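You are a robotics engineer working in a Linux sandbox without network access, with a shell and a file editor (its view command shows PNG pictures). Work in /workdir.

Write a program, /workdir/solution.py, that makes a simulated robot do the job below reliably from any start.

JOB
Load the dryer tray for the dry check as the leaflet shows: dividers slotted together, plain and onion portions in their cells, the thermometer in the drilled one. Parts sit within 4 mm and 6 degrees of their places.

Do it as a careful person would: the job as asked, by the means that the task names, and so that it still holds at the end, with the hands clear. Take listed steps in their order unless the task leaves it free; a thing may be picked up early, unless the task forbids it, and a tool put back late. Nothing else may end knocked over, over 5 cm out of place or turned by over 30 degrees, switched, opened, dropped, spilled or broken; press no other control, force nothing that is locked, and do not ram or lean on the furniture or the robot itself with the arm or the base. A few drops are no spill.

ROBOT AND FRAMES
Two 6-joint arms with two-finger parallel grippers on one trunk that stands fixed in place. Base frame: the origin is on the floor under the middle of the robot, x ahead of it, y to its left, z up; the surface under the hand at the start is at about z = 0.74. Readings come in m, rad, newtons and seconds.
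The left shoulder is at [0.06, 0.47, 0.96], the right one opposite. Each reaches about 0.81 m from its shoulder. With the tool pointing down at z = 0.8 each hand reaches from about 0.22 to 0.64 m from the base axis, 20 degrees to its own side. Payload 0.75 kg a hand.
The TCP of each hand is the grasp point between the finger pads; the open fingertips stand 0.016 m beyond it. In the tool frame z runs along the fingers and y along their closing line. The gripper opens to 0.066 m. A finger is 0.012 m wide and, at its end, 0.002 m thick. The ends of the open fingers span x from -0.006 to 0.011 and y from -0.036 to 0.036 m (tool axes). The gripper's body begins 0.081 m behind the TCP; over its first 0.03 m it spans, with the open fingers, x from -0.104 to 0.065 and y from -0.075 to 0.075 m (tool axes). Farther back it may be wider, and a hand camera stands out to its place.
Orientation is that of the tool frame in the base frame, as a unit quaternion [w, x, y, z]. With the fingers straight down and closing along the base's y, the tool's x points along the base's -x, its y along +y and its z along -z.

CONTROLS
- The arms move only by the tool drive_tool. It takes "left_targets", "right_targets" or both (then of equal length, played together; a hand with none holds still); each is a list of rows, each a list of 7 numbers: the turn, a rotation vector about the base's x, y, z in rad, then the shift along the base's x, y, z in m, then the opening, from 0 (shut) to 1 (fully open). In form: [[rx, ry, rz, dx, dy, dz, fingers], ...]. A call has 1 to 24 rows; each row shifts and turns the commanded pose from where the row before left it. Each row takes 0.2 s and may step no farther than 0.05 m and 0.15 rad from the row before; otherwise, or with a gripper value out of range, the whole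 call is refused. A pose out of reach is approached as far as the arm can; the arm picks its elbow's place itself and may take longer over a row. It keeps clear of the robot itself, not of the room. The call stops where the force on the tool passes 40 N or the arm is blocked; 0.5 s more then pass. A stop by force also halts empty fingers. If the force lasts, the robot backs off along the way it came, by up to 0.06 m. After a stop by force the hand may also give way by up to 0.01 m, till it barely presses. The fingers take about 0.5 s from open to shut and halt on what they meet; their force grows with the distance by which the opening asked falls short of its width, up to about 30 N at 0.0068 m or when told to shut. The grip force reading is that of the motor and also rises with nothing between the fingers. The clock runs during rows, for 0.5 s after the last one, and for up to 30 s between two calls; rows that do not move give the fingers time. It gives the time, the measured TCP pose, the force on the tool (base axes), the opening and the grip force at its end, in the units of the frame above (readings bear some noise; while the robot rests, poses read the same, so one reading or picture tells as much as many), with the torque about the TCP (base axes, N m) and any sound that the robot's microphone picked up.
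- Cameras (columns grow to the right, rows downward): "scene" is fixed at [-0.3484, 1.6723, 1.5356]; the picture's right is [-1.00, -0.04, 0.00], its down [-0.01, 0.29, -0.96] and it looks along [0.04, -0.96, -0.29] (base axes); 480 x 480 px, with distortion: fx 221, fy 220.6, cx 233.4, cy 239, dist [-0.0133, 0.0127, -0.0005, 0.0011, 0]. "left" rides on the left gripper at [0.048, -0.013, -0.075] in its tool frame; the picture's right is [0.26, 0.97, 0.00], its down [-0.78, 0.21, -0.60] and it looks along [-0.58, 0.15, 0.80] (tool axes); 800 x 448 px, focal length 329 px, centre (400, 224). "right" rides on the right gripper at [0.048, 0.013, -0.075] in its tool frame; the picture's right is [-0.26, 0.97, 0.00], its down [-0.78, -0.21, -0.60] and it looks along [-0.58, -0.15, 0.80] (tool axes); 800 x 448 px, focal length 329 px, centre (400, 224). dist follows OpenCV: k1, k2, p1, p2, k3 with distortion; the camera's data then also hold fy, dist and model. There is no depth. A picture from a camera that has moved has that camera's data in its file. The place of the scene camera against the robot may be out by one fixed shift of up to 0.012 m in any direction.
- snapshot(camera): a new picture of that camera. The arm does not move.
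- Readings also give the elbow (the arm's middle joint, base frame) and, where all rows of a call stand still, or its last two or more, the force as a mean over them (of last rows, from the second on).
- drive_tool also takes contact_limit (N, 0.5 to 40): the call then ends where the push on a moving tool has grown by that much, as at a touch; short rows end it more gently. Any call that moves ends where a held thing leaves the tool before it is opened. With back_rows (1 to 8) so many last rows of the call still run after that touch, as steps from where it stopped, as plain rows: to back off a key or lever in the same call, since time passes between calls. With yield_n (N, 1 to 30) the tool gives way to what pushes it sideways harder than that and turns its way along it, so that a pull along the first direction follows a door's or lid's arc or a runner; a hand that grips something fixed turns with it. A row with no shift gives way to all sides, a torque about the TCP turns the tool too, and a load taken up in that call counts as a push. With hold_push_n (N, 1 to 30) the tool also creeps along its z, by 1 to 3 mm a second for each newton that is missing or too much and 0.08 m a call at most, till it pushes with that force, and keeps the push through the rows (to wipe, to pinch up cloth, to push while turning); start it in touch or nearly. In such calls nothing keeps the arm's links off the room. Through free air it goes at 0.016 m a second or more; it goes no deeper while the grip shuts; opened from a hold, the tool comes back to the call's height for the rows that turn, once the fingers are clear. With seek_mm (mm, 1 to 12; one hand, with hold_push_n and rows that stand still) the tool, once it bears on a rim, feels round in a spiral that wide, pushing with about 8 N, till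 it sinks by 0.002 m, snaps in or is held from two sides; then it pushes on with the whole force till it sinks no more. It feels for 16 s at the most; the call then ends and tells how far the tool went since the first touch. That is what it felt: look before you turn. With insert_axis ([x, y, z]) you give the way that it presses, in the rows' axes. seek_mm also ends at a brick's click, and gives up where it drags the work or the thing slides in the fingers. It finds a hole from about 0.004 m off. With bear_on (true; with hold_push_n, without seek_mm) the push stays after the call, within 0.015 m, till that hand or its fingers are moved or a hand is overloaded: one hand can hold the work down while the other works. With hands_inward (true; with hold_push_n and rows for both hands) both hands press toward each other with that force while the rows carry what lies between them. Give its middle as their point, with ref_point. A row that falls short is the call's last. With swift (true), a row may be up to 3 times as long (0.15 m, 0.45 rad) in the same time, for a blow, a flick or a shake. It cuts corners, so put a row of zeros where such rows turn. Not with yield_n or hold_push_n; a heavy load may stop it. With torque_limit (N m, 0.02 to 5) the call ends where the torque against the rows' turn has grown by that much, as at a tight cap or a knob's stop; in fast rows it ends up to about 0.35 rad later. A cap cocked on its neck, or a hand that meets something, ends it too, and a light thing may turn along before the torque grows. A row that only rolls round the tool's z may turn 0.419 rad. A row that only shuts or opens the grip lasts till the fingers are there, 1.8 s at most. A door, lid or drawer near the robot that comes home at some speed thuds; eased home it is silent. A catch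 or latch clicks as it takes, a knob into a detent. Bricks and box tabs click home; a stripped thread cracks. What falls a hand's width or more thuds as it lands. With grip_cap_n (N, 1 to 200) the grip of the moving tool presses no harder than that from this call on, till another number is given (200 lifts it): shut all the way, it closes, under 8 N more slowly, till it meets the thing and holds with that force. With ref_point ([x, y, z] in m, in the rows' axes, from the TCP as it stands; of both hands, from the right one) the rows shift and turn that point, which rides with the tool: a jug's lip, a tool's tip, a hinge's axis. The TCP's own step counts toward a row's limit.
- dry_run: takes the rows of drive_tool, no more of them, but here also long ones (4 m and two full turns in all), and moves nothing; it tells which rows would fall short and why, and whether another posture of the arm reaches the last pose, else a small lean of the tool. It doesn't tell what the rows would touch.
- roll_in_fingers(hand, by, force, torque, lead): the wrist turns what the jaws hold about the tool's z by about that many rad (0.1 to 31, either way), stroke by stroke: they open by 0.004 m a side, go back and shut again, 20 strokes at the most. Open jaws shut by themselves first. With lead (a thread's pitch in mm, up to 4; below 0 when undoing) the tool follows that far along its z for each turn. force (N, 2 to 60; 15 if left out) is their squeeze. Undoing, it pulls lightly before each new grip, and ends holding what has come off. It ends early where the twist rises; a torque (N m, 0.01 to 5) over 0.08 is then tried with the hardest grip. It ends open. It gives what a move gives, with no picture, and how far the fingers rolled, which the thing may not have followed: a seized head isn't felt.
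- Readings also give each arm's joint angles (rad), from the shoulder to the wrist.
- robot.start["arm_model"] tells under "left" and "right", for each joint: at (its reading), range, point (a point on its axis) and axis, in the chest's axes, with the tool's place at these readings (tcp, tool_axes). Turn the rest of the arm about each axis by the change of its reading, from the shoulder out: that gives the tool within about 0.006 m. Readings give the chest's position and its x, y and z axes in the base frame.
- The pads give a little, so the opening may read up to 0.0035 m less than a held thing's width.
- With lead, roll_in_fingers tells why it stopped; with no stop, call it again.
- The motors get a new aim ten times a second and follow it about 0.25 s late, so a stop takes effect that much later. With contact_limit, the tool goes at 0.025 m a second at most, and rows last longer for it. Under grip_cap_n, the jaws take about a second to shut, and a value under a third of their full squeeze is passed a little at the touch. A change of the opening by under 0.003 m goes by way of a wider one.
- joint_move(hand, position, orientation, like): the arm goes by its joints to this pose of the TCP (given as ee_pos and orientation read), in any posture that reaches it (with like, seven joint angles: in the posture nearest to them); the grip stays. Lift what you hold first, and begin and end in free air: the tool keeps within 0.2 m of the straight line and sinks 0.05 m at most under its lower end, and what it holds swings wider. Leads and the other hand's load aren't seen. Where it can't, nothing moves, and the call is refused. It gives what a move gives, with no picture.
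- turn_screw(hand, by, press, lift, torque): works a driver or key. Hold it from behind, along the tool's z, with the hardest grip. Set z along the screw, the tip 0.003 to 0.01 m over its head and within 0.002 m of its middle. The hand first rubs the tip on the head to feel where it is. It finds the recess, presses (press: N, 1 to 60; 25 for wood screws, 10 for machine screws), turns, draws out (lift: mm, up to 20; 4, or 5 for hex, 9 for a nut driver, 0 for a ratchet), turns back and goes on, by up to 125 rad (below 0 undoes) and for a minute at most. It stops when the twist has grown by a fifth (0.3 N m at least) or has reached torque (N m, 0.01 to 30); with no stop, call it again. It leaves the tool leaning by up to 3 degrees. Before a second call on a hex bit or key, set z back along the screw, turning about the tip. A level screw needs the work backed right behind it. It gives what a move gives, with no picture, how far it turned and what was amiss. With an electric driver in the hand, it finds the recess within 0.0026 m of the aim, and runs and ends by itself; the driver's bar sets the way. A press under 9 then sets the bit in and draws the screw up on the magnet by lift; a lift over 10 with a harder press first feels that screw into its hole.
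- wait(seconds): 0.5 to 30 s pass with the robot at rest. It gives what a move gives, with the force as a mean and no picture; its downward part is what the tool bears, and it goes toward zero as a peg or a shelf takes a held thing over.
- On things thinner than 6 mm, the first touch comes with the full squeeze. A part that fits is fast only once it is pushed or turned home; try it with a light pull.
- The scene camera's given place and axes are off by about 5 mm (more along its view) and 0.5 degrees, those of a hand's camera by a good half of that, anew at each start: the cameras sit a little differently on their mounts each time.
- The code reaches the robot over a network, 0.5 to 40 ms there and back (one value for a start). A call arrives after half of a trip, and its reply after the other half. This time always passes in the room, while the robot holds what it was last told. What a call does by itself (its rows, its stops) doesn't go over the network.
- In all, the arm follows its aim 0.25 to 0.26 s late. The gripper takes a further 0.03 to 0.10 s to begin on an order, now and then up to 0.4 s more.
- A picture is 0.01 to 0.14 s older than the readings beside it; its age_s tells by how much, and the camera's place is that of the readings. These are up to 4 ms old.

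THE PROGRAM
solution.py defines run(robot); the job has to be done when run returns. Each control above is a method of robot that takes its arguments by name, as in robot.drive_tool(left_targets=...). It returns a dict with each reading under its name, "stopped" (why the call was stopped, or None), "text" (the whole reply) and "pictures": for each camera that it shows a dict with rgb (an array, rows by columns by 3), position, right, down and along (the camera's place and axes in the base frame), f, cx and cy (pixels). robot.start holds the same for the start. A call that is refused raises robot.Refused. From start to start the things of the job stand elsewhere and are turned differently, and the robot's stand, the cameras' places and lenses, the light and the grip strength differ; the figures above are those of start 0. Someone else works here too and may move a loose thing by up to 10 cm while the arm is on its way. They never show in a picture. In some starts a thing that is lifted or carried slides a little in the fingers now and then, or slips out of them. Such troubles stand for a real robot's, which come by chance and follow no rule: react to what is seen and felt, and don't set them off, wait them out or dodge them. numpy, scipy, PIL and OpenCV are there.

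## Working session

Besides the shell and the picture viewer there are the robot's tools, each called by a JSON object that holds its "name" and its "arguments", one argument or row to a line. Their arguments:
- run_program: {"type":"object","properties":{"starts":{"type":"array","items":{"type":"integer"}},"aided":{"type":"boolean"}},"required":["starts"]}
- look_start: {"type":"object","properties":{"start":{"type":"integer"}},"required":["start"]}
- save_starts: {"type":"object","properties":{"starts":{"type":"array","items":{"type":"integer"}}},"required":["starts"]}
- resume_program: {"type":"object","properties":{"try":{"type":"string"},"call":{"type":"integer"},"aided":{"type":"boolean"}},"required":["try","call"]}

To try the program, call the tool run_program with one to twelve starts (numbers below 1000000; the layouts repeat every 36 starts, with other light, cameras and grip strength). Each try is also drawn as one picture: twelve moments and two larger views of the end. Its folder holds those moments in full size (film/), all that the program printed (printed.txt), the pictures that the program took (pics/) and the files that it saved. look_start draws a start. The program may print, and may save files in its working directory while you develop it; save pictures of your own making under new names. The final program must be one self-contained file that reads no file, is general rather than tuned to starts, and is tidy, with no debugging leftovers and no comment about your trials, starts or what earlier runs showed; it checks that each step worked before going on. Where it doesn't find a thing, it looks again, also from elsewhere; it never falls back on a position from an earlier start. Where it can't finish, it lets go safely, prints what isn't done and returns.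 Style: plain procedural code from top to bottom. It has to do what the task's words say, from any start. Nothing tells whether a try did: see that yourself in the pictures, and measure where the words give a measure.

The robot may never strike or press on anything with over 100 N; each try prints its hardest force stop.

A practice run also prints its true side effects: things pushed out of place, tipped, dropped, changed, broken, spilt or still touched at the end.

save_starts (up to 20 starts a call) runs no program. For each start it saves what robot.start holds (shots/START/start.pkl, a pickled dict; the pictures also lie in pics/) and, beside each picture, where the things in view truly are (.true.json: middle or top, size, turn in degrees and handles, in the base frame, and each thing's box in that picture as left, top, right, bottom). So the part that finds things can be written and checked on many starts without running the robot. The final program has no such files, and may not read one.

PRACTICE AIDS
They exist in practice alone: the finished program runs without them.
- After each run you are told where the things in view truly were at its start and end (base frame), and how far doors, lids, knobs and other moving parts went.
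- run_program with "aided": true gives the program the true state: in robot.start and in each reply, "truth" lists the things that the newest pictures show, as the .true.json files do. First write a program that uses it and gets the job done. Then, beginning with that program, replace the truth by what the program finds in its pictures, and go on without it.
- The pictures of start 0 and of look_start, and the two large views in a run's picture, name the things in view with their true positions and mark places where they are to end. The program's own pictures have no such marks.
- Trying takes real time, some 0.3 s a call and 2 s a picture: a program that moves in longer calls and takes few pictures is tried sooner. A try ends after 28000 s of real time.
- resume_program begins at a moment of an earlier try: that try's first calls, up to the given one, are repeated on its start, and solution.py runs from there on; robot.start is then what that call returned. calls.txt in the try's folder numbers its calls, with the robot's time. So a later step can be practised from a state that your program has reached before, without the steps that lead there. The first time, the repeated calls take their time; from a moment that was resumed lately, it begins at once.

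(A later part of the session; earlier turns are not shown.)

View /workdir/v/m.png

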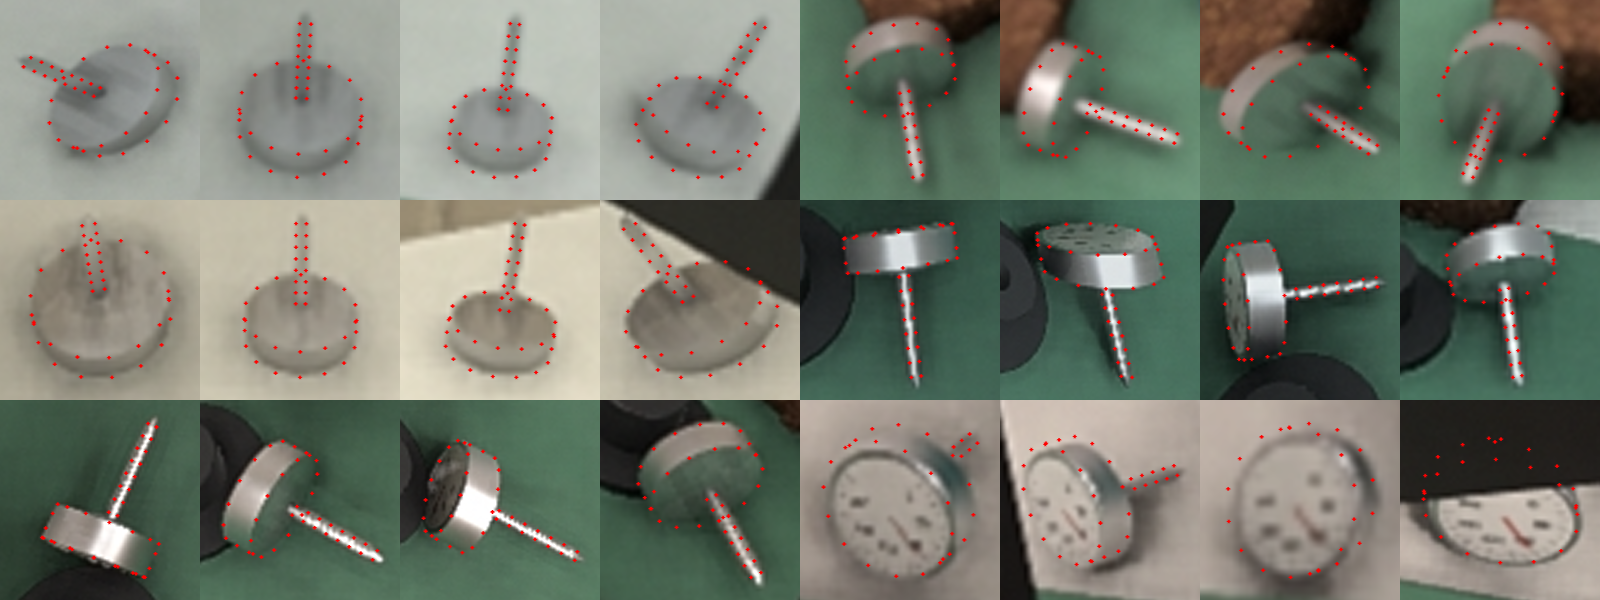

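```bash
cd /workdir && ls -la . src && wc -l src/* && cat build.sh && cat src/a_base.py src/b_arm.py
```

```text
.:
total 272
drwxr-xr-x  8 agent agent  4096 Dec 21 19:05 .
drwxr-xr-x 22 root  root   4096 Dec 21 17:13 ..
-rw-r--r--  1 agent agent   156 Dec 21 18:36 all2.sh
-rw-r--r--  1 agent agent   603 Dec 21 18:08 an1.py
-rw-r--r--  1 agent agent   921 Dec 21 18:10 an2.py
-rw-r--r--  1 agent agent  1075 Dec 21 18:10 an3.py
-rwxr-xr-x  1 agent agent   227 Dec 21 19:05 build.sh
-rw-r--r--  1 agent agent  1564 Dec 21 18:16 col1.py
-rw-r--r--  1 agent agent   835 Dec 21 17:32 exp1.py
-rw-r--r--  1 agent agent  1480 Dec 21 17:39 exp2.py
-rw-r--r--  1 agent agent  1052 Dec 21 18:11 fg1.py
-rw-r--r--  1 agent agent   472 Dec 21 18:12 fg2.py
-rw-r--r--  1 agent agent  3108 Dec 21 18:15 fg3.py
-rw-r--r--  1 agent agent   829 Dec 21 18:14 fg4.py
-rw-r--r--  1 agent agent  4519 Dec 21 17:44 fit1.py
-rw-r--r--  1 agent agent  2990 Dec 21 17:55 fit2.py
-rw-r--r--  1 agent agent  9861 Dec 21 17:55 fit7.txt
-rw-r--r--  1 agent agent   786 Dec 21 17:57 fr1.py
-rw-r--r--  1 agent agent   964 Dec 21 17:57 fr2.py
-rw-r--r--  1 agent agent   772 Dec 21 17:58 fr3.py
-rw-r--r--  1 agent agent  1946 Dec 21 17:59 fr4.py
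-rw-r--r--  1 agent agent   907 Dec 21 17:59 fr5.py
-rw-r--r--  1 agent agent   632 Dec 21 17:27 geo.py
-rw-r--r--  1 agent agent  1540 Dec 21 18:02 k2.py
-rw-r--r--  1 agent agent  1086 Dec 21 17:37 kin.py
-rw-r--r--  1 agent agent  2012 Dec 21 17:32 lib0.py
-rw-r--r--  1 agent agent   712 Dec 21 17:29 mont.py
-rw-r--r--  1 agent agent   496 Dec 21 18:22 o1.py
-rw-r--r--  1 agent agent   666 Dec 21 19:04 o10.py
-rw-r--r--  1 agent agent   965 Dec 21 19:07 o11.py
-rw-r--r--  1 agent agent   577 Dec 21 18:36 o2.py
-rw-r--r--  1 agent agent   498 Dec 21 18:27 o3.py
-rw-r--r--  1 agent agent  1963 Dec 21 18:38 o4.py
-rw-r--r--  1 agent agent   720 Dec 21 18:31 o5.py
-rw-r--r--  1 agent agent   846 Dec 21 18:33 o6.py
-rw-r--r--  1 agent agent  2732 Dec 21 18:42 o7.py
-rw-r--r--  1 agent agent  1415 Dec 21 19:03 o8.py
-rw-r--r--  1 agent agent   882 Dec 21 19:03 o9.py
-rw-r--r--  1 agent agent  4015 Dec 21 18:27 off.py
-rw-r--r--  1 agent agent   648 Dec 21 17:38 ov.py
drwxr-xr-x  2 agent agent  4096 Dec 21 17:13 pics
-rw-r--r--  1 agent agent  1184 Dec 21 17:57 plot.py
drwxr-xr-x 16 agent agent  4096 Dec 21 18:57 runs
drwxr-xr-x 42 agent agent  4096 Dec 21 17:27 shots
-rw-r--r--  1 agent agent 59152 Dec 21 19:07 solution.py
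drwxr-xr-x  2 agent agent  4096 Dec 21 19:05 src
drwxr-xr-x  3 agent agent  4096 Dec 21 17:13 start0
-rw-r--r--  1 agent agent   480 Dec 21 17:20 tab.py
-rw-r--r--  1 agent agent   740 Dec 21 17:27 tab2.py
drwxr-xr-x  2 agent agent  4096 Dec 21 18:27 v
-rw-r--r--  1 agent agent  3342 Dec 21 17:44 vis0.py

src:
total 100
drwxr-xr-x 2 agent agent  4096 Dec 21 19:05 .
drwxr-xr-x 8 agent agent  4096 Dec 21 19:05 ..
-rw-r--r-- 1 agent agent  1700 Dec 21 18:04 a_base.py
-rw-r--r-- 1 agent agent 10199 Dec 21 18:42 b_arm.py
-rw-r--r-- 1 agent agent  4936 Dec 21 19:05 c_things.py
-rw-r--r-- 1 agent agent 13392 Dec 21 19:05 d_see.py
-rw-r--r-- 1 agent agent  6037 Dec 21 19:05 e_find.py
-rw-r--r-- 1 agent agent  7832 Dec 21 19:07 ef_thermo.py
-rw-r--r-- 1 agent agent  5098 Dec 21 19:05 f_plan.py
-rw-r--r-- 1 agent agent  5852 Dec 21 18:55 g_handle.py
-rw-r--r-- 1 agent agent  1494 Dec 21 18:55 t_div.py
-rw-r--r-- 1 agent agent  1169 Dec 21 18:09 t_m2.py
-rw-r--r-- 1 agent agent  1130 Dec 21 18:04 t_motion.py
-rw-r--r-- 1 agent agent   766 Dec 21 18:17 t_survey.py
-rw-r--r-- 1 agent agent  2612 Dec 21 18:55 z_dev.py
   73 src/a_base.py
  204 src/b_arm.py
   89 src/c_things.py
  251 src/d_see.py
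  118 src/e_find.py
  128 src/ef_thermo.py
   99 src/f_plan.py
  138 src/g_handle.py
   25 src/t_div.py
   25 src/t_m2.py
   23 src/t_motion.py
   12 src/t_survey.py
   41 src/z_dev.py
 1226 total
#!/bin/sh
# build.sh test_file : library parts + dev harness + test
cd /workdir/src && cat $(ls [a-s]_*.py ef_*.py | sort) z_dev.py "$@" > ../solution.py && python -c "import ast;ast.parse(open('/workdir/solution.py').read())"
"""Load the dryer tray: dividers, portions and thermometer, in the leaflet's order."""
import itertools
from types import SimpleNamespace

import cv2
import numpy as np
from scipy.spatial.transform import Rotation

HANDS = ("left", "right")
UP = np.array([0.0, 0.0, 1.0])


class Trouble(Exception):
    """A step has failed."""


# ------------------------------------------------------------------ geometry

def turn(vector):
    return Rotation.from_rotvec(vector).as_matrix()


def turn_of(matrix):
    return Rotation.from_matrix(matrix).as_rotvec()


def frame(rotation, position):
    pose = np.eye(4)
    pose[:3, :3], pose[:3, 3] = rotation, position
    return pose


def shift(x=0.0, y=0.0, z=0.0):
    return frame(np.eye(3), (x, y, z))


def about(axis, angle):
    """A turn about the x (0), y (1) or z (2) axis, as a pose."""
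    pose, i, j = np.eye(4), (axis + 1) % 3, (axis + 2) % 3
    pose[i, i] = pose[j, j] = np.cos(angle)
    pose[j, i], pose[i, j] = np.sin(angle), -np.sin(angle)
    return pose


def flat(x, y, z, yaw):
    return shift(x, y, z) @ about(2, yaw)


def yaw_of(pose):
    return np.arctan2(pose[1, 0], pose[0, 0])


def inverse(pose):
    return frame(pose[:3, :3].T, -pose[:3, :3].T @ pose[:3, 3])


def place_of(pose, points):
    return np.asarray(points) @ pose[:3, :3].T + pose[:3, 3]


def nudged(pose, step):
    """The pose after a shift and a turn about its own origin, both in outer axes."""
    return frame(turn(step[3:]) @ pose[:3, :3], pose[:3, 3] + step[:3])


def step_between(a, b):
    return np.r_[b[:3, 3] - a[:3, 3], turn_of(b[:3, :3] @ a[:3, :3].T)]


def unit(vector):
    return vector / np.linalg.norm(vector, axis=-1, keepdims=True)


# ------------------------------------------------------------------ the arms

SHOULDER = (0.06, 0.47, 0.96)
ELBOW_OFFSET, UPPER_ARM, FOREARM, HAND_LENGTH = 0.0595, 0.3, 0.3, 0.2
JOINT_LOW = np.array([-2.0, -1.0, 0.5, -2.2, 0.25, -2.95])
JOINT_HIGH = np.array([2.0, 1.19, 2.6, 2.2, 2.1, 2.95])
STIFFNESS = np.array([43.0, 133.0, 227.0, 25.0, 85.0, 14.0])
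FULL_OPENING = 0.066


def new_arm(name, start):
    """An arm's state. Offsets, base and mount are refined from its camera's pictures."""
    side = 1 if name == "left" else -1
    arm = SimpleNamespace(name=name, side=side, offsets=np.zeros(6), fingers=1.0,
                          base=shift(SHOULDER[0], side * SHOULDER[1], SHOULDER[2]),
                          play=np.zeros(6), held=None)
    arm.given_base = arm.base.copy()
    read_arm(arm, start)
    picture = start["pictures"][name]
    axes = np.array([picture["right"], picture["down"], picture["along"]]).T
    arm.mount = inverse(tool_pose(arm)) @ frame(turn(turn_of(axes)), picture["position"])
    arm.given_mount = arm.mount.copy()
    arm.focal, arm.centre = picture["f"], np.array([picture["cx"], picture["cy"]]) - 0.5
    return arm


def chain(side, base, q):
    """The tool's pose, and each joint's axis and a point on it."""
    pose, axes, points = base, [], []
    links = (None, None, shift(ELBOW_OFFSET, 0, UPPER_ARM), shift(0, 0, FOREARM), None, None)
    for angle, axis, link in zip(q, (2, 1, 1, 2, 1, 2), links):
        sign = -side if axis == 2 else 1
        pose = (pose if link is None else pose @ link) @ about(axis, sign * angle)
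        axes.append(sign * pose[:3, axis])
        points.append(pose[:3, 3])
    return pose @ shift(0, 0, HAND_LENGTH), np.array(axes), np.array(points)


def tool_pose(arm, q=None):
    """Where the tool truly is at these joint readings."""
    return chain(arm.side, arm.base, (arm.q if q is None else q) + arm.offsets)[0]


def joints_for(arm, poses):
    """The joint readings that put the tool at a pose (or at each of many), or as near as the arm stretches."""
    local = np.moveaxis(inverse(arm.base) @ poses, (-2, -1), (0, 1))
    x, y, z = local[:3, 3] - HAND_LENGTH * local[:3, 2]
    chord, out = np.hypot(ELBOW_OFFSET, UPPER_ARM), np.hypot(x, y)
    crank, heading = np.arctan2(ELBOW_OFFSET, UPPER_ARM), np.arctan2(y, x)
    bend = np.arccos(np.clip((out**2 + z**2 - chord**2 - FOREARM**2) / (2 * chord * FOREARM), -1, 1))
    shoulder = np.arctan2(out, z) - crank - np.arctan2(FOREARM * np.sin(bend), chord + FOREARM * np.cos(bend))
    pitch = shoulder + bend + crank
    ahead = np.cos(heading) * local[0] + np.sin(heading) * local[1]
    across = np.cos(heading) * local[1] - np.sin(heading) * local[0]
    under, along = np.cos(pitch) * ahead - np.sin(pitch) * local[2], np.sin(pitch) * ahead + np.cos(pitch) * local[2]
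    return np.stack([-arm.side * heading, shoulder, bend + crank, -arm.side * np.arctan2(across[2], under[2]),
                     np.arccos(np.clip(along[2], -1, 1)), -arm.side * np.arctan2(along[1], -along[0])],
                    axis=-1) - arm.offsets


def joint_margin(arm, poses):
    """How far the joints stay from their limits at a pose (or at each of many); below zero it is out of reach."""
    q = joints_for(arm, poses)
    return np.minimum(q - JOINT_LOW, JOINT_HIGH - q).min(axis=-1)


def read_arm(arm, reply):
    q = np.delete(reply[arm.name + "_joint angles"], 2)
    pose, axes, points = chain(arm.side, arm.given_base, q)
    levers = np.cross(axes, pose[:3, 3] - points).T
    miss = reply[arm.name + "_ee_pos"] - pose[:3, 3]
    arm.q = q + levers.T @ np.linalg.solve(levers @ levers.T + 0.05 * np.eye(3), miss)
    arm.width = reply[arm.name + "_grip_width"]
    arm.force = np.array(reply[arm.name + "_force"])
    arm.torques = np.r_[np.cross(axes[:3], points[4] - points[:3]) @ arm.force,
                        axes[3:] @ reply[arm.name + "_ft_torque"]]


def half_play(q):
    """Half of the stretch over which friction holds each joint while its command moves."""
    stretch = UPPER_ARM * np.sin(q[1] + 0.2) + FOREARM * np.sin(q[1] + q[2])
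    return np.array([0.0028, 0.0085 + 0.023 * stretch, 0.0075, 0.002, 0.0033, 0.0038])


def sag(q):
    """How far the joints rest from their commands, friction apart."""
    return np.array([0, 0.018 + half_play(q)[1], -0.017, 0, 0.002, 0])


def commands_along(arm, path):
    """Joint commands that make the joints follow the path: each reversal first takes up the play."""
    play, last = np.clip(arm.play, -1, 1), arm.q
    commands = [last + arm.play * half_play(last) - sag(last)]
    for q in path:
        moving = np.abs(q - last) > 0.0009
        play = np.where(moving, np.sign(q - last), play)
        if len(commands) == 1 and len(path) > 1 and np.abs(play - arm.play).max() > 0.5:
            commands.append(last + play * half_play(last) - sag(last))
        last = np.where(moving, q, last)
        commands.append(last + play * half_play(last) - sag(last))
    return commands, play


def rows_for(arm, commands, fingers):
    poses = [chain(arm.side, arm.given_base, q)[0] for q in commands]
    steps = [step_between(a, b) for a, b in zip(poses, poses[1:])]
    return [[*map(float, step[3:]), *map(float, step[:3]), float(fingers)] for step in steps]


def split_long(rows):
    """Cut rows that step too far into equal parts, for all hands alike."""
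    count = max(map(len, rows.values()))
    rows = {hand: [[0.0] * 6 + r[0][6:]] * (count - len(r)) + r for hand, r in rows.items()}
    result = {hand: [] for hand in rows}
    for i in range(count):
        parts = 1 + int(max(max(np.linalg.norm(r[i][:3]) / 0.149, np.linalg.norm(r[i][3:6]) / 0.049)
                            for r in rows.values()))
        for hand, r in rows.items():
            result[hand] += [[value / parts for value in r[i][:6]] + r[i][6:]] * parts
    return result


def drive(w, rows, **options):
    """Play rows of any number and read the arms. A call that is stopped is a trouble."""
    for first in range(0, max(map(len, rows.values())), 24):
        reply = w.robot.drive_tool(**{hand + "_targets": r[first:first + 24] for hand, r in rows.items()}, **options)
        for arm in w.arms.values():
            read_arm(arm, reply)
        if reply["stopped"]:
            for arm in (w.arms[hand] for hand in rows):
                arm.play = np.clip(([0, 0.8, 0.2, 0, 0, 0] - arm.torques) / STIFFNESS / half_play(arm.q), -1, 1)
            raise Trouble("a move was stopped: " + reply["stopped"])


def follow(w, paths, rest=1, touching=False):
    """Drive the hands along joint paths of equal length; what a touching hand falls short by stays as a push."""
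    plans = {hand: commands_along(w.arms[hand], path) for hand, path in paths.items()}
    drive(w, split_long({hand: rows_for(w.arms[hand], commands + commands[-1:] * rest, w.arms[hand].fingers)
                         for hand, (commands, _) in plans.items()}))
    for hand, (_, play) in plans.items():
        arm = w.arms[hand]
        short = paths[hand][-1] - arm.q
        blocked = touching & (np.abs(short) > 0.004)
        arm.play = play + blocked * short / half_play(arm.q)


def without_reversal(arm, q):
    """Joints near q that spare the shoulder a small reversal, whose play would spoil a fine move."""
    back = arm.q[1] - q[1]
    if not 0 < back * np.clip(arm.play[1], -1, 1) < 0.012:
        return q
    pose, axes, points = chain(arm.side, arm.base, q + arm.offsets)
    effect = (np.c_[np.cross(axes, pose[:3, 3] - points), axes] * [1, 1, 0.3, 0.1, 0.1, 0.1]).T
    others = np.linalg.lstsq(np.delete(effect, 1, axis=1), -back * effect[:, 1], rcond=None)[0]
    return q + np.insert(others, 1, back)


def line(w, goals, pace=0.03, rest=1, touching=False):
    """Move the tools in straight lines to their goals, by `pace` metres a row."""
    starts = {hand: tool_pose(w.arms[hand]) for hand in goals}
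    steps = {hand: step_between(starts[hand], goal) for hand, goal in goals.items()}
    count = 1 + int(max(max(np.linalg.norm(s[:3]), np.linalg.norm(s[3:]) / 4) for s in steps.values()) / pace)
    paths = {}
    for hand in goals:
        arm = w.arms[hand]
        path = joints_for(arm, np.array([nudged(starts[hand], steps[hand] * (i + 1) / count) for i in range(count)]))
        path = np.clip(np.unwrap([arm.q, *path], axis=0)[1:], JOINT_LOW - 0.1, JOINT_HIGH + [0.1, 0.02, 0.1, 0.1, 0.1, 0.1])
        paths[hand] = [without_reversal(arm, q) for q in path] if pace < 0.015 else path
    follow(w, paths, rest, touching)


def travel(w, goals, arch=0.04, pace=0.04):
    """Move the tools in arches through free air; the wrists turn as their joints allow."""
    ends = {hand: joints_for(w.arms[hand], goal) for hand, goal in goals.items()}
    starts = {hand: tool_pose(w.arms[hand]) for hand in goals}
    count = 1 + int(max(max(np.linalg.norm(goals[hand][:3, 3] - starts[hand][:3, 3]),
                            np.abs(ends[hand] - w.arms[hand].q).max() / 3) for hand in goals) / pace)
    paths = {hand: [] for hand in goals}
    for (hand, goal), i in itertools.product(goals.items(), range(count)):
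        arm, part = w.arms[hand], (i + 1) / count
        q = arm.q + part * (ends[hand] - arm.q)
        pose = tool_pose(arm, q)
        pose[:3, 3] = starts[hand][:3, 3] + part * (goal[:3, 3] - starts[hand][:3, 3])
        pose[2, 3] += min(arch, 0.02 * (i + 1), 0.02 * (count - 1 - i))
        paths[hand].append(joints_for(arm, pose) if joint_margin(arm, pose) > -0.02 else q)
    follow(w, paths, rest=2)


def press(w, hands, force):
    """Push with this force through the joints' springs, then ease off again."""
    paths = {}
    for arm in (w.arms[hand] for hand in hands):
        pose, axes, points = chain(arm.side, arm.base, arm.q + arm.offsets)
        paths[arm.name] = [arm.q + part * np.cross(axes, pose[:3, 3] - points) @ force / STIFFNESS for part in (0.5, 1)]
    follow(w, paths, touching=True)
    follow(w, {hand: [w.arms[hand].q] for hand in hands}, rest=0)


def set_fingers(w, hands, width):
    for hand in hands:
        w.arms[hand].fingers = min(width / FULL_OPENING, 1.0)
    drive(w, {hand: [[0.0] * 6 + [w.arms[hand].fingers]] for hand in hands})
```

```bash
cd /workdir && cat src/c_things.py src/d_see.py
```

```text
# ------------------------------------------------------------------ the things

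TABLE_TOP, BOARD_TOP = 0.740, 0.748
NOTCHES, NOTCH = (0.15, 0.05, -0.05, -0.15), 0.005


def block(length, width, height, x=0.0, z=0.0, y=0.0):
    """A box as its lowest and highest corner."""
    half = np.array([length, width, height]) / 2
    return np.array([[x, y, z] - half, [x, y, z] + half])


def divider_blocks(length, foot, notches, notched_side):
    """A strip with a foot at each end and notches of half its height."""
    inner = length / 2 - 0.003
    cuts = [-inner] + [x + side * NOTCH / 2 for x in notches for side in (-1, 1)] + [inner]
    return ([block(2 * inner, 0.003, 0.008, z=-0.004 * notched_side)]
            + [block(b - a, 0.003, 0.008, (a + b) / 2, 0.004 * notched_side) for a, b in zip(cuts[::2], cuts[1::2])]
            + [block(0.003, foot, 0.016, end * (inner + 0.0015)) for end in (-1, 1)])


def kind(size, blocks, colour, ground=None, rounding=0.0, rough=0.0002, spacing=0.008, solids=None):
    """A kind of thing: the rounded blocks that make its outline, its colour, the colour behind its edges,
    their roughness, and the solids that it fills."""
    return SimpleNamespace(size=np.array(size), blocks=blocks, colour=colour, ground=ground, rounding=rounding,
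                           rough=rough, spacing=spacing, solids=np.array(blocks if solids is None else solids))


TRAY_SOLIDS = ([block(0.5, 0.19, 0.003, z=-0.009)] + [block(0.52, 0.006, 0.02, y=y) for y in (-0.0985, 0.0985)]
               + [block(0.006, 0.2, 0.02, x=x) for x in (-0.2565, 0.2565)])
KINDS = {
    "board": kind((0.9, 0.375, 0.008), [block(0.9, 0.375, 0.008)], "green", "grey", rough=0.0005),
    "tray": kind((0.52, 0.204, 0.021), [block(0.5168, 0.2006, 0.0001, z=0.0089)], "grey", "green", 0.0012, 0.0005,
                 solids=TRAY_SOLIDS),
    "long": kind((0.498, 0.04, 0.016), divider_blocks(0.498, 0.04, NOTCHES, 1), "blue", spacing=0.0035),
    "cross": kind((0.183, 0.016, 0.016), divider_blocks(0.183, 0.016, [0.0], -1), "blue", spacing=0.0025),
    "portion": kind((0.09, 0.058, 0.022), [block(0.0803, 0.0484, 0.015, z=0.0005)], "brown", None, 0.0038,
                    0.0008, 0.003, [block(0.088, 0.056, 0.022)]),
    "thermometer": kind((0.03, 0.03, 0.073), [], "steel", solids=[block(0.027, 0.027, 0.009),
                                                                  block(0.003, 0.003, 0.032, z=-0.0205)]),
    "stand": kind((0.044, 0.044, 0.026), [], "dark", solids=[block(0.04, 0.04, 0.006, z=-0.01), block(0.019, 0.019, 0.026)]),
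    "fingers": kind((0, 0, 0), [], "dark", rough=0.00005),
}
FINGER_EDGES = np.array([[[0.00884, -0.00069, 0.016], [0.01634, 0.01418, -0.02]],
                         [[0.00233, -0.00215, 0.016], [-0.01402, 0.00236, -0.03]]])
FINGER_HULLS = [[(0.0068, 0, 0.017), (0.0068, 0.002, 0.017), (-0.005, 0, 0.017), (0.021, 0.021, -0.038),
                 (0.018, 0, -0.038), (-0.02, 0.001, -0.06), (-0.02, 0.026, -0.06)],
                [(x, y, z) for x, z in ((0.015, -0.035), (0.027, -0.047), (0.03, -0.06), (0, -0.07))
                 for y in (0.001, 0.023)]]
CORNERS = np.array(list(itertools.product((-0.5, 0.5), repeat=3)))


def new_thing(name, pose, hand=None):
    """A thing's pose is in the base frame or, while a hand holds it, in that hand's tool frame."""
    return SimpleNamespace(name=name, kind=KINDS[name], pose=pose, hand=hand, in_tray=False, seen=0.0)


def surroundings(w):
    """The bin and the leaflet that stand behind the board, as boxes with their poses."""
    board = flat(*w.board.pose[:2, 3], TABLE_TOP, yaw_of(w.board.pose) % np.pi - np.pi / 2)
    return [(board, block(0.3, 0.44, 0.16, x=0.38, y=0.07)), (board, block(0.24, 0.36, 0.28, x=0.38, y=0.07)),
            (board, block(0.3, 0.48, 0.7, x=0.37, y=-0.39))]


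def move_to(w, thing, pose):
    """Note a thing's new pose; the tray takes its contents along."""
    if thing.name == "tray":
        for other in w.things:
            if other.in_tray:
                other.pose = pose @ inverse(thing.pose) @ other.pose
    thing.pose = pose


def resting(w, name, x, y, yaw):
    """The pose of a thing that lies on the board, on the table or aslant across the board's edge."""
    size, board = KINDS[name].size, w.board.pose
    beyond = np.abs(place_of(inverse(board), (x, y, 0))[:2]) - w.board.kind.size[:2] / 2
    axis = int(beyond.argmax())
    outward = board[:3, axis] * np.sign(board[:2, axis] @ ((x, y) - board[:2, 3]))
    extent = np.abs(outward @ about(2, yaw)[:3, :2]) @ size[:2] / 2
    if beyond[axis] <= 0:
        return flat(x, y, BOARD_TOP + size[2] / 2, yaw)
    if beyond[axis] >= extent:
        return flat(x, y, TABLE_TOP + size[2] / 2, yaw)
    slope = (BOARD_TOP - TABLE_TOP) / (beyond[axis] + extent)
    return nudged(flat(x, y, TABLE_TOP + slope * extent + size[2] / 2, yaw),
                  np.r_[0, 0, 0, np.cross(UP, outward) * min(slope, 0.25)])


# ------------------------------------------------------------------ pictures

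def ramp(value, zero, one):
    return np.clip((value - zero) / (one - zero), 0, 1)


def white_balance(pictures):
    """Gains that give the green board its known colour."""
    pixels = np.vstack([rgb[::4, ::4].reshape(-1, 3) for rgb in pictures]) + 4.0
    tints = np.log(pixels[:, [0, 2]] / pixels[:, [1]])
    centre = np.array([-0.38, -0.16])
    for radius in (0.2, 0.15, 0.1, 0.1):
        board = (np.linalg.norm(tints - centre, axis=1) < radius) & (pixels[:, 1] > 50)
        centre = np.median(tints[board], axis=0)
    red, blue = np.exp([-0.36, -0.12] - centre)
    return np.float32([red, 1, blue]) * np.float32(104 / np.median(pixels[board, 1]))


def colour_maps(rgb, gains):
    """How surely each pixel has each of the colours that matter here, from 0 to 255."""
    smooth = (cv2.GaussianBlur(np.float32(rgb), (0, 0), 0.7) + 4) * gains
    red, blue = np.log(smooth[..., 0] / smooth[..., 1]), np.log(smooth[..., 2] / smooth[..., 1])
    bright, plain = smooth.max(axis=2), ramp(np.hypot(red, blue), 0.22, 0.12)
    maps = {"blue": ramp(blue, 0.14, 0.32) * ramp(red, -0.05, -0.25),
            "green": ramp(red, -0.1, -0.24) * ramp(blue, 0.04, -0.04) * ramp(red, -0.85, -0.65) * ramp(bright, 18, 28),
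            "brown": ramp(red, 0.0, 0.1) * ramp(red - blue, 0.22, 0.38),
            "grey": plain * ramp(bright, 55, 75),
            "dark": ramp(bright, 68, 52)}
    return {name: np.uint8(255 * value) for name, value in maps.items()}


def pixels_of(arm, camera, points):
    """Where points of the base frame lie in the picture, and their depths."""
    local = place_of(inverse(camera), points)
    return arm.centre + arm.focal * local[:, :2] / np.maximum(local[:, 2:], 1e-3), local[:, 2]


def sample(image, pixels):
    grid = np.float32(pixels.reshape(len(pixels), -1, 2))
    values = cv2.remap(image, grid, None, cv2.INTER_LINEAR)
    return np.float32(values).reshape(pixels.shape[:-1] + image.shape[2:])


def look(w, hand):
    """Take a picture with a hand's camera, and note how the arms stood."""
    rgb = np.ascontiguousarray(w.robot.snapshot(camera=hand)["pictures"][hand]["rgb"])
    return SimpleNamespace(arm=w.arms[hand], rgb=rgb, colours=None, width=w.arms[hand].width,
                           q={name: arm.q for name, arm in w.arms.items()},
                           slack={name: np.zeros(6) for name in HANDS})


def colours_of(view):
    if view.colours is None:
        view.colours = colour_maps(view.rgb, view.arm.gains)
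    return view.colours


def tool_in(view, arm):
    return nudged(tool_pose(arm, view.q[arm.name]), view.slack[arm.name])


def camera_in(view):
    return tool_in(view, view.arm) @ view.arm.mount


def pose_in(w, view, thing):
    return thing.pose if thing.hand is None else tool_in(view, w.arms[thing.hand]) @ thing.pose


def clear_of_fingers(view):
    """A mask of the pixels that the hand's own fingers leave free."""
    mask = np.full(view.rgb.shape[:2], 255, np.uint8)
    for hull, side in itertools.product(FINGER_HULLS, (-1, 1)):
        points = (np.array(hull) + (0, view.width / 2, 0)) * (1, side, 1)
        pixels = np.int32(np.clip(pixels_of(view.arm, view.arm.mount, points)[0], -3000, 3000))
        cv2.fillConvexPoly(mask, cv2.convexHull(pixels), 0)
    return cv2.erode(mask, np.ones((9, 9), np.uint8), borderType=cv2.BORDER_CONSTANT, borderValue=0)


# ------------------------------------------------------------------ fitting outlines to pictures

def block_outline(corners, eye, spacing):
    """Points on a box's outline as seen from the eye, each with its outward and its lengthwise direction."""
    rows, facing = [np.zeros((0, 9))], np.array([eye < corners[0], eye > corners[1]])
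    for along, a, b in itertools.product(range(3), (0, 1), (0, 1)):
        i, j = (along + 1) % 3, (along + 2) % 3
        if facing[a, i] != facing[b, j]:
            count = max(1, int((corners[1, along] - corners[0, along]) / spacing))
            edge = np.zeros((count, 9))
            edge[:, along] = np.linspace(*corners[:, along], 2 * count + 1)[1::2]
            edge[:, [i, j, 3 + i, 3 + j, 6 + along]] = corners[a, i], corners[b, j], 2 * a - 1, 2 * b - 1, 1
            rows.append(edge)
    return np.vstack(rows)


def finger_outline(width):
    rows = []
    for side, (edge, front) in itertools.product((-1, 1), zip(FINGER_EDGES, (1, -1))):
        tip, root = (edge + (0, width / 2, 0)) * (1, side, 1)
        rows += [np.r_[tip + part * (root - tip), front, 0, 0, unit(root - tip)] for part in np.linspace(0.2, 1, 25)]
    return np.array(rows)


def hidden_by(thing, pose, eye, points, alike):
    """Which sight lines meet the thing before the points or, if it is coloured alike, anywhere."""
    start = place_of(inverse(pose), eye)
    rays = place_of(inverse(pose), points) - start
    cuts = (thing.kind.solids[:, :, None] - start) / np.where(np.abs(rays) < 1e-9, 1e-9, rays)
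    enter, leave = cuts.min(axis=1).max(axis=2), cuts.max(axis=1).min(axis=2)
    return ((enter < leave) & (leave > 0) & ((enter < 1) | alike)).any(axis=0)


def find_edges(view, inside, outside, pixels, normals, reach):
    """Search across the expected outline for the change of colour. Returns its offsets and how clear it is."""
    steps = np.arange(-reach - 4, reach + 5)
    across = pixels[:, None] + steps[:, None] * normals[:, None]
    within, without = sample(inside, across), sample(outside, across)
    at = np.arange(4, len(steps) - 4)
    clarity = np.minimum((within[:, at - 1] + within[:, at - 2]) / 2,
                         (without[:, at + 2] + without[:, at + 3] + without[:, at + 4]) / 3) / 255
    clarity *= 1 - 0.4 * (steps[at] / reach) ** 2
    offsets = np.float64(steps[at][clarity.argmax(axis=1)])
    for _ in range(2):
        profile = sample(view.rgb, pixels[:, None] + (offsets[:, None] + np.linspace(-2.5, 2.5, 11))[..., None]
                         * normals[:, None])
        ground = profile[:, -2:].mean(axis=1, keepdims=True)
        contrast = profile[:, :2].mean(axis=1, keepdims=True) - ground
        share = ((profile - ground) * contrast).sum(axis=2) / ((contrast**2).sum(axis=2) + 1e-6)
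        offsets += (np.clip(share, 0, 1).sum(axis=1) - 5.5) / 2
    return offsets, clarity.max(axis=1)


def measure(w, view, thing, free_pixels, doubt):
    """Compare a thing's expected outline with a picture, searching as far as `doubt` metres from it."""
    arm, camera, pose, shape = view.arm, camera_in(view), pose_in(w, view, thing), thing.kind
    eye = camera[:3, 3]
    if thing.name == "fingers":
        outline = finger_outline(view.width)
    else:
        outline = np.vstack([block_outline(b, place_of(inverse(pose), eye), shape.spacing) for b in shape.blocks])
    points = place_of(pose, outline[:, :3])
    planes = unit(np.cross(points - eye, outline[:, 6:] @ pose[:3, :3].T))
    planes *= np.sign((planes * (outline[:, 3:6] @ pose[:3, :3].T)).sum(axis=1))[:, None]
    points += shape.rounding * planes
    pixels, depths = pixels_of(arm, camera, points)
    keep = (depths > 0.03) & (depths < 0.6) & (np.abs(pixels - arm.centre) < arm.centre - 5).all(axis=1)
    if thing.name != "fingers" and keep.any():
        keep[keep] = sample(free_pixels, pixels[keep]) > 250
        beside = points + planes * 3 * depths[:, None] / arm.focal
        for other in w.things:
            if keep.any() and other.name != "board":
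                keep[keep] = ~hidden_by(other, pose_in(w, view, other), eye, beside[keep],
                                        other.kind.colour == shape.colour != "grey")
    if keep.sum() < 3:
        return None
    points, pixels, depths, planes = points[keep], pixels[keep], depths[keep], planes[keep]
    slant = planes @ camera[:3, :2]
    scale = depths * np.linalg.norm(slant, axis=1) / arm.focal
    colours = colours_of(view)
    outside = colours[shape.ground] if shape.ground else 255 - colours[shape.colour]
    reach = int(np.clip(doubt / np.median(scale), 3, 45))
    offsets, clarity = find_edges(view, colours[shape.colour], outside, pixels, unit(slant), reach)
    good = clarity > 0.4
    return SimpleNamespace(view=view, thing=thing, expected=len(good), gaps=(offsets * scale)[good],
                           slopes=np.c_[planes, np.cross(points, planes)][good], pixels=pixels[good],
                           noise=np.hypot(np.hypot(0.4 * scale[good], shape.rough), (reach - 3) * scale[good] / 5),
                           normals=unit(slant)[good], scale=scale[good])


def twists(pose, axes=None):
    """Shifts and turns about a pose's origin, along the given axes, as twists about the base's origin."""
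    axes = np.eye(3) if axes is None else axes
    return np.block([[axes, np.cross(pose[:3, 3], axes.T).T], [np.zeros((3, 3)), axes]])


def arm_twists(view, arm):
    """How the tool moves with the arm's joint offsets and with its base."""
    _, axes, points = chain(arm.side, arm.base, view.q[arm.name] + arm.offsets)
    return np.hstack([np.c_[np.cross(points, axes), axes].T, twists(arm.base)])


ARM_DOUBT = np.r_[0.02, 0.02, 0.02, 0.05, 0.02, 0.03, [0.003] * 3, [0.012] * 3, [0.0025] * 3, [0.003] * 3]
VIEW_DOUBT = np.array([0.0005] * 3 + [0.0018] * 3)


def gap_slopes(w, found, columns, size):
    """How a measured outline moves against its camera with each unknown."""
    view, thing, result = found.view, found.thing, np.zeros((6, size))
    for hand, sign in ((view.arm.name, -1), (thing.hand, 1)):
        if hand is not None:
            result[:, columns[id(view), hand]] += sign * twists(tool_in(view, w.arms[hand]))
            if hand in columns:
                result[:, columns[hand][:12]] += sign * arm_twists(view, w.arms[hand])
    if view.arm.name in columns:
        result[:, columns[view.arm.name][12:]] -= twists(camera_in(view), tool_in(view, view.arm)[:3, :3])
    if thing.in_tray and id(w.tray) in columns:
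        result[:, columns[id(w.tray)]] += twists(w.tray.pose)
    if id(thing) in columns:
        axes = None if thing.hand is None else tool_in(view, w.arms[thing.hand])[:3, :3]
        result[:, columns[id(thing)]] += twists(pose_in(w, view, thing), axes)
    return result


def fit(w, views, loose, fixed=(), doubts=(0.008, 0.005, 0.003, 0.001, 0.001), calibrate=False):
    """Move the loose things, given as (thing, doubt of its pose), till their outlines match the pictures.

    Each picture's camera pose gives a little, held by the fixed things; with `calibrate`, so do the arms'
    offsets, bases and camera mounts. Each thing's `seen` becomes the share of its outline that matches.
    """
    starts = [thing.pose for thing, _ in loose]
    things = [thing for thing, _ in loose] + list(fixed)
    arms = list(w.arms.values()) if calibrate else []
    slacks = list(itertools.product(views, HANDS))
    priors = ([(id(thing), doubt) for thing, doubt in loose] + [(arm.name, ARM_DOUBT) for arm in arms]
              + [((id(view), hand), VIEW_DOUBT) for view, hand in slacks])
    ends = np.cumsum([len(doubt) for _, doubt in priors])
    columns = {key: np.arange(end - len(doubt), end) for (key, doubt), end in zip(priors, ends)}
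    stiffness = 1 / np.concatenate([doubt for _, doubt in priors]) ** 2
    for doubt in doubts:
        masks = [clear_of_fingers(view) for view in views]
        measured = [measure(w, view, thing, mask, doubt) for view, mask in zip(views, masks) for thing in things
                    if thing.name != "fingers" or thing.hand == view.arm.name]
        measured = [found for found in measured if found is not None]
        slopes = [gap_slopes(w, found, columns, ends[-1]) for found in measured]
        strain = np.concatenate([step_between(start, thing.pose) for start, (thing, _) in zip(starts, loose)]
                                + [np.r_[arm.offsets, step_between(arm.given_base, arm.base),
                                         step_between(arm.given_mount, arm.mount)] for arm in arms]
                                + [view.slack[hand] for view, hand in slacks])
        change = np.zeros(ends[-1])
        for _ in range(4):
            information, pull = np.diag(stiffness), -stiffness * strain
            for found, slope in zip(measured, slopes):
                misses = (found.gaps - found.slopes @ (slope @ change)) / found.noise
                weights = 1 / (1 + (misses / 2) ** 2) ** 2 / found.noise**2 / max(3, len(misses) / 12)
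                information += slope.T @ ((found.slopes.T * weights) @ found.slopes) @ slope
                pull += slope.T @ (found.slopes.T @ (weights * found.gaps))
            change = np.linalg.solve(information, pull)
        for thing, _ in loose:
            move_to(w, thing, nudged(thing.pose, change[columns[id(thing)]]))
        for arm in arms:
            offsets, base, mount = change[columns[arm.name]].reshape(3, 6)
            arm.offsets, arm.base, arm.mount = arm.offsets + offsets, nudged(arm.base, base), nudged(arm.mount, mount)
        for view, hand in slacks:
            view.slack[hand] = view.slack[hand] + change[columns[id(view), hand]]
    for thing in things:
        own = [found for found in measured if found.thing is thing]
        matches = sum((np.abs(found.gaps) < 2.5 * found.noise).sum() for found in own)
        thing.seen = matches / (5 + sum(found.expected for found in own))
    return measured
```

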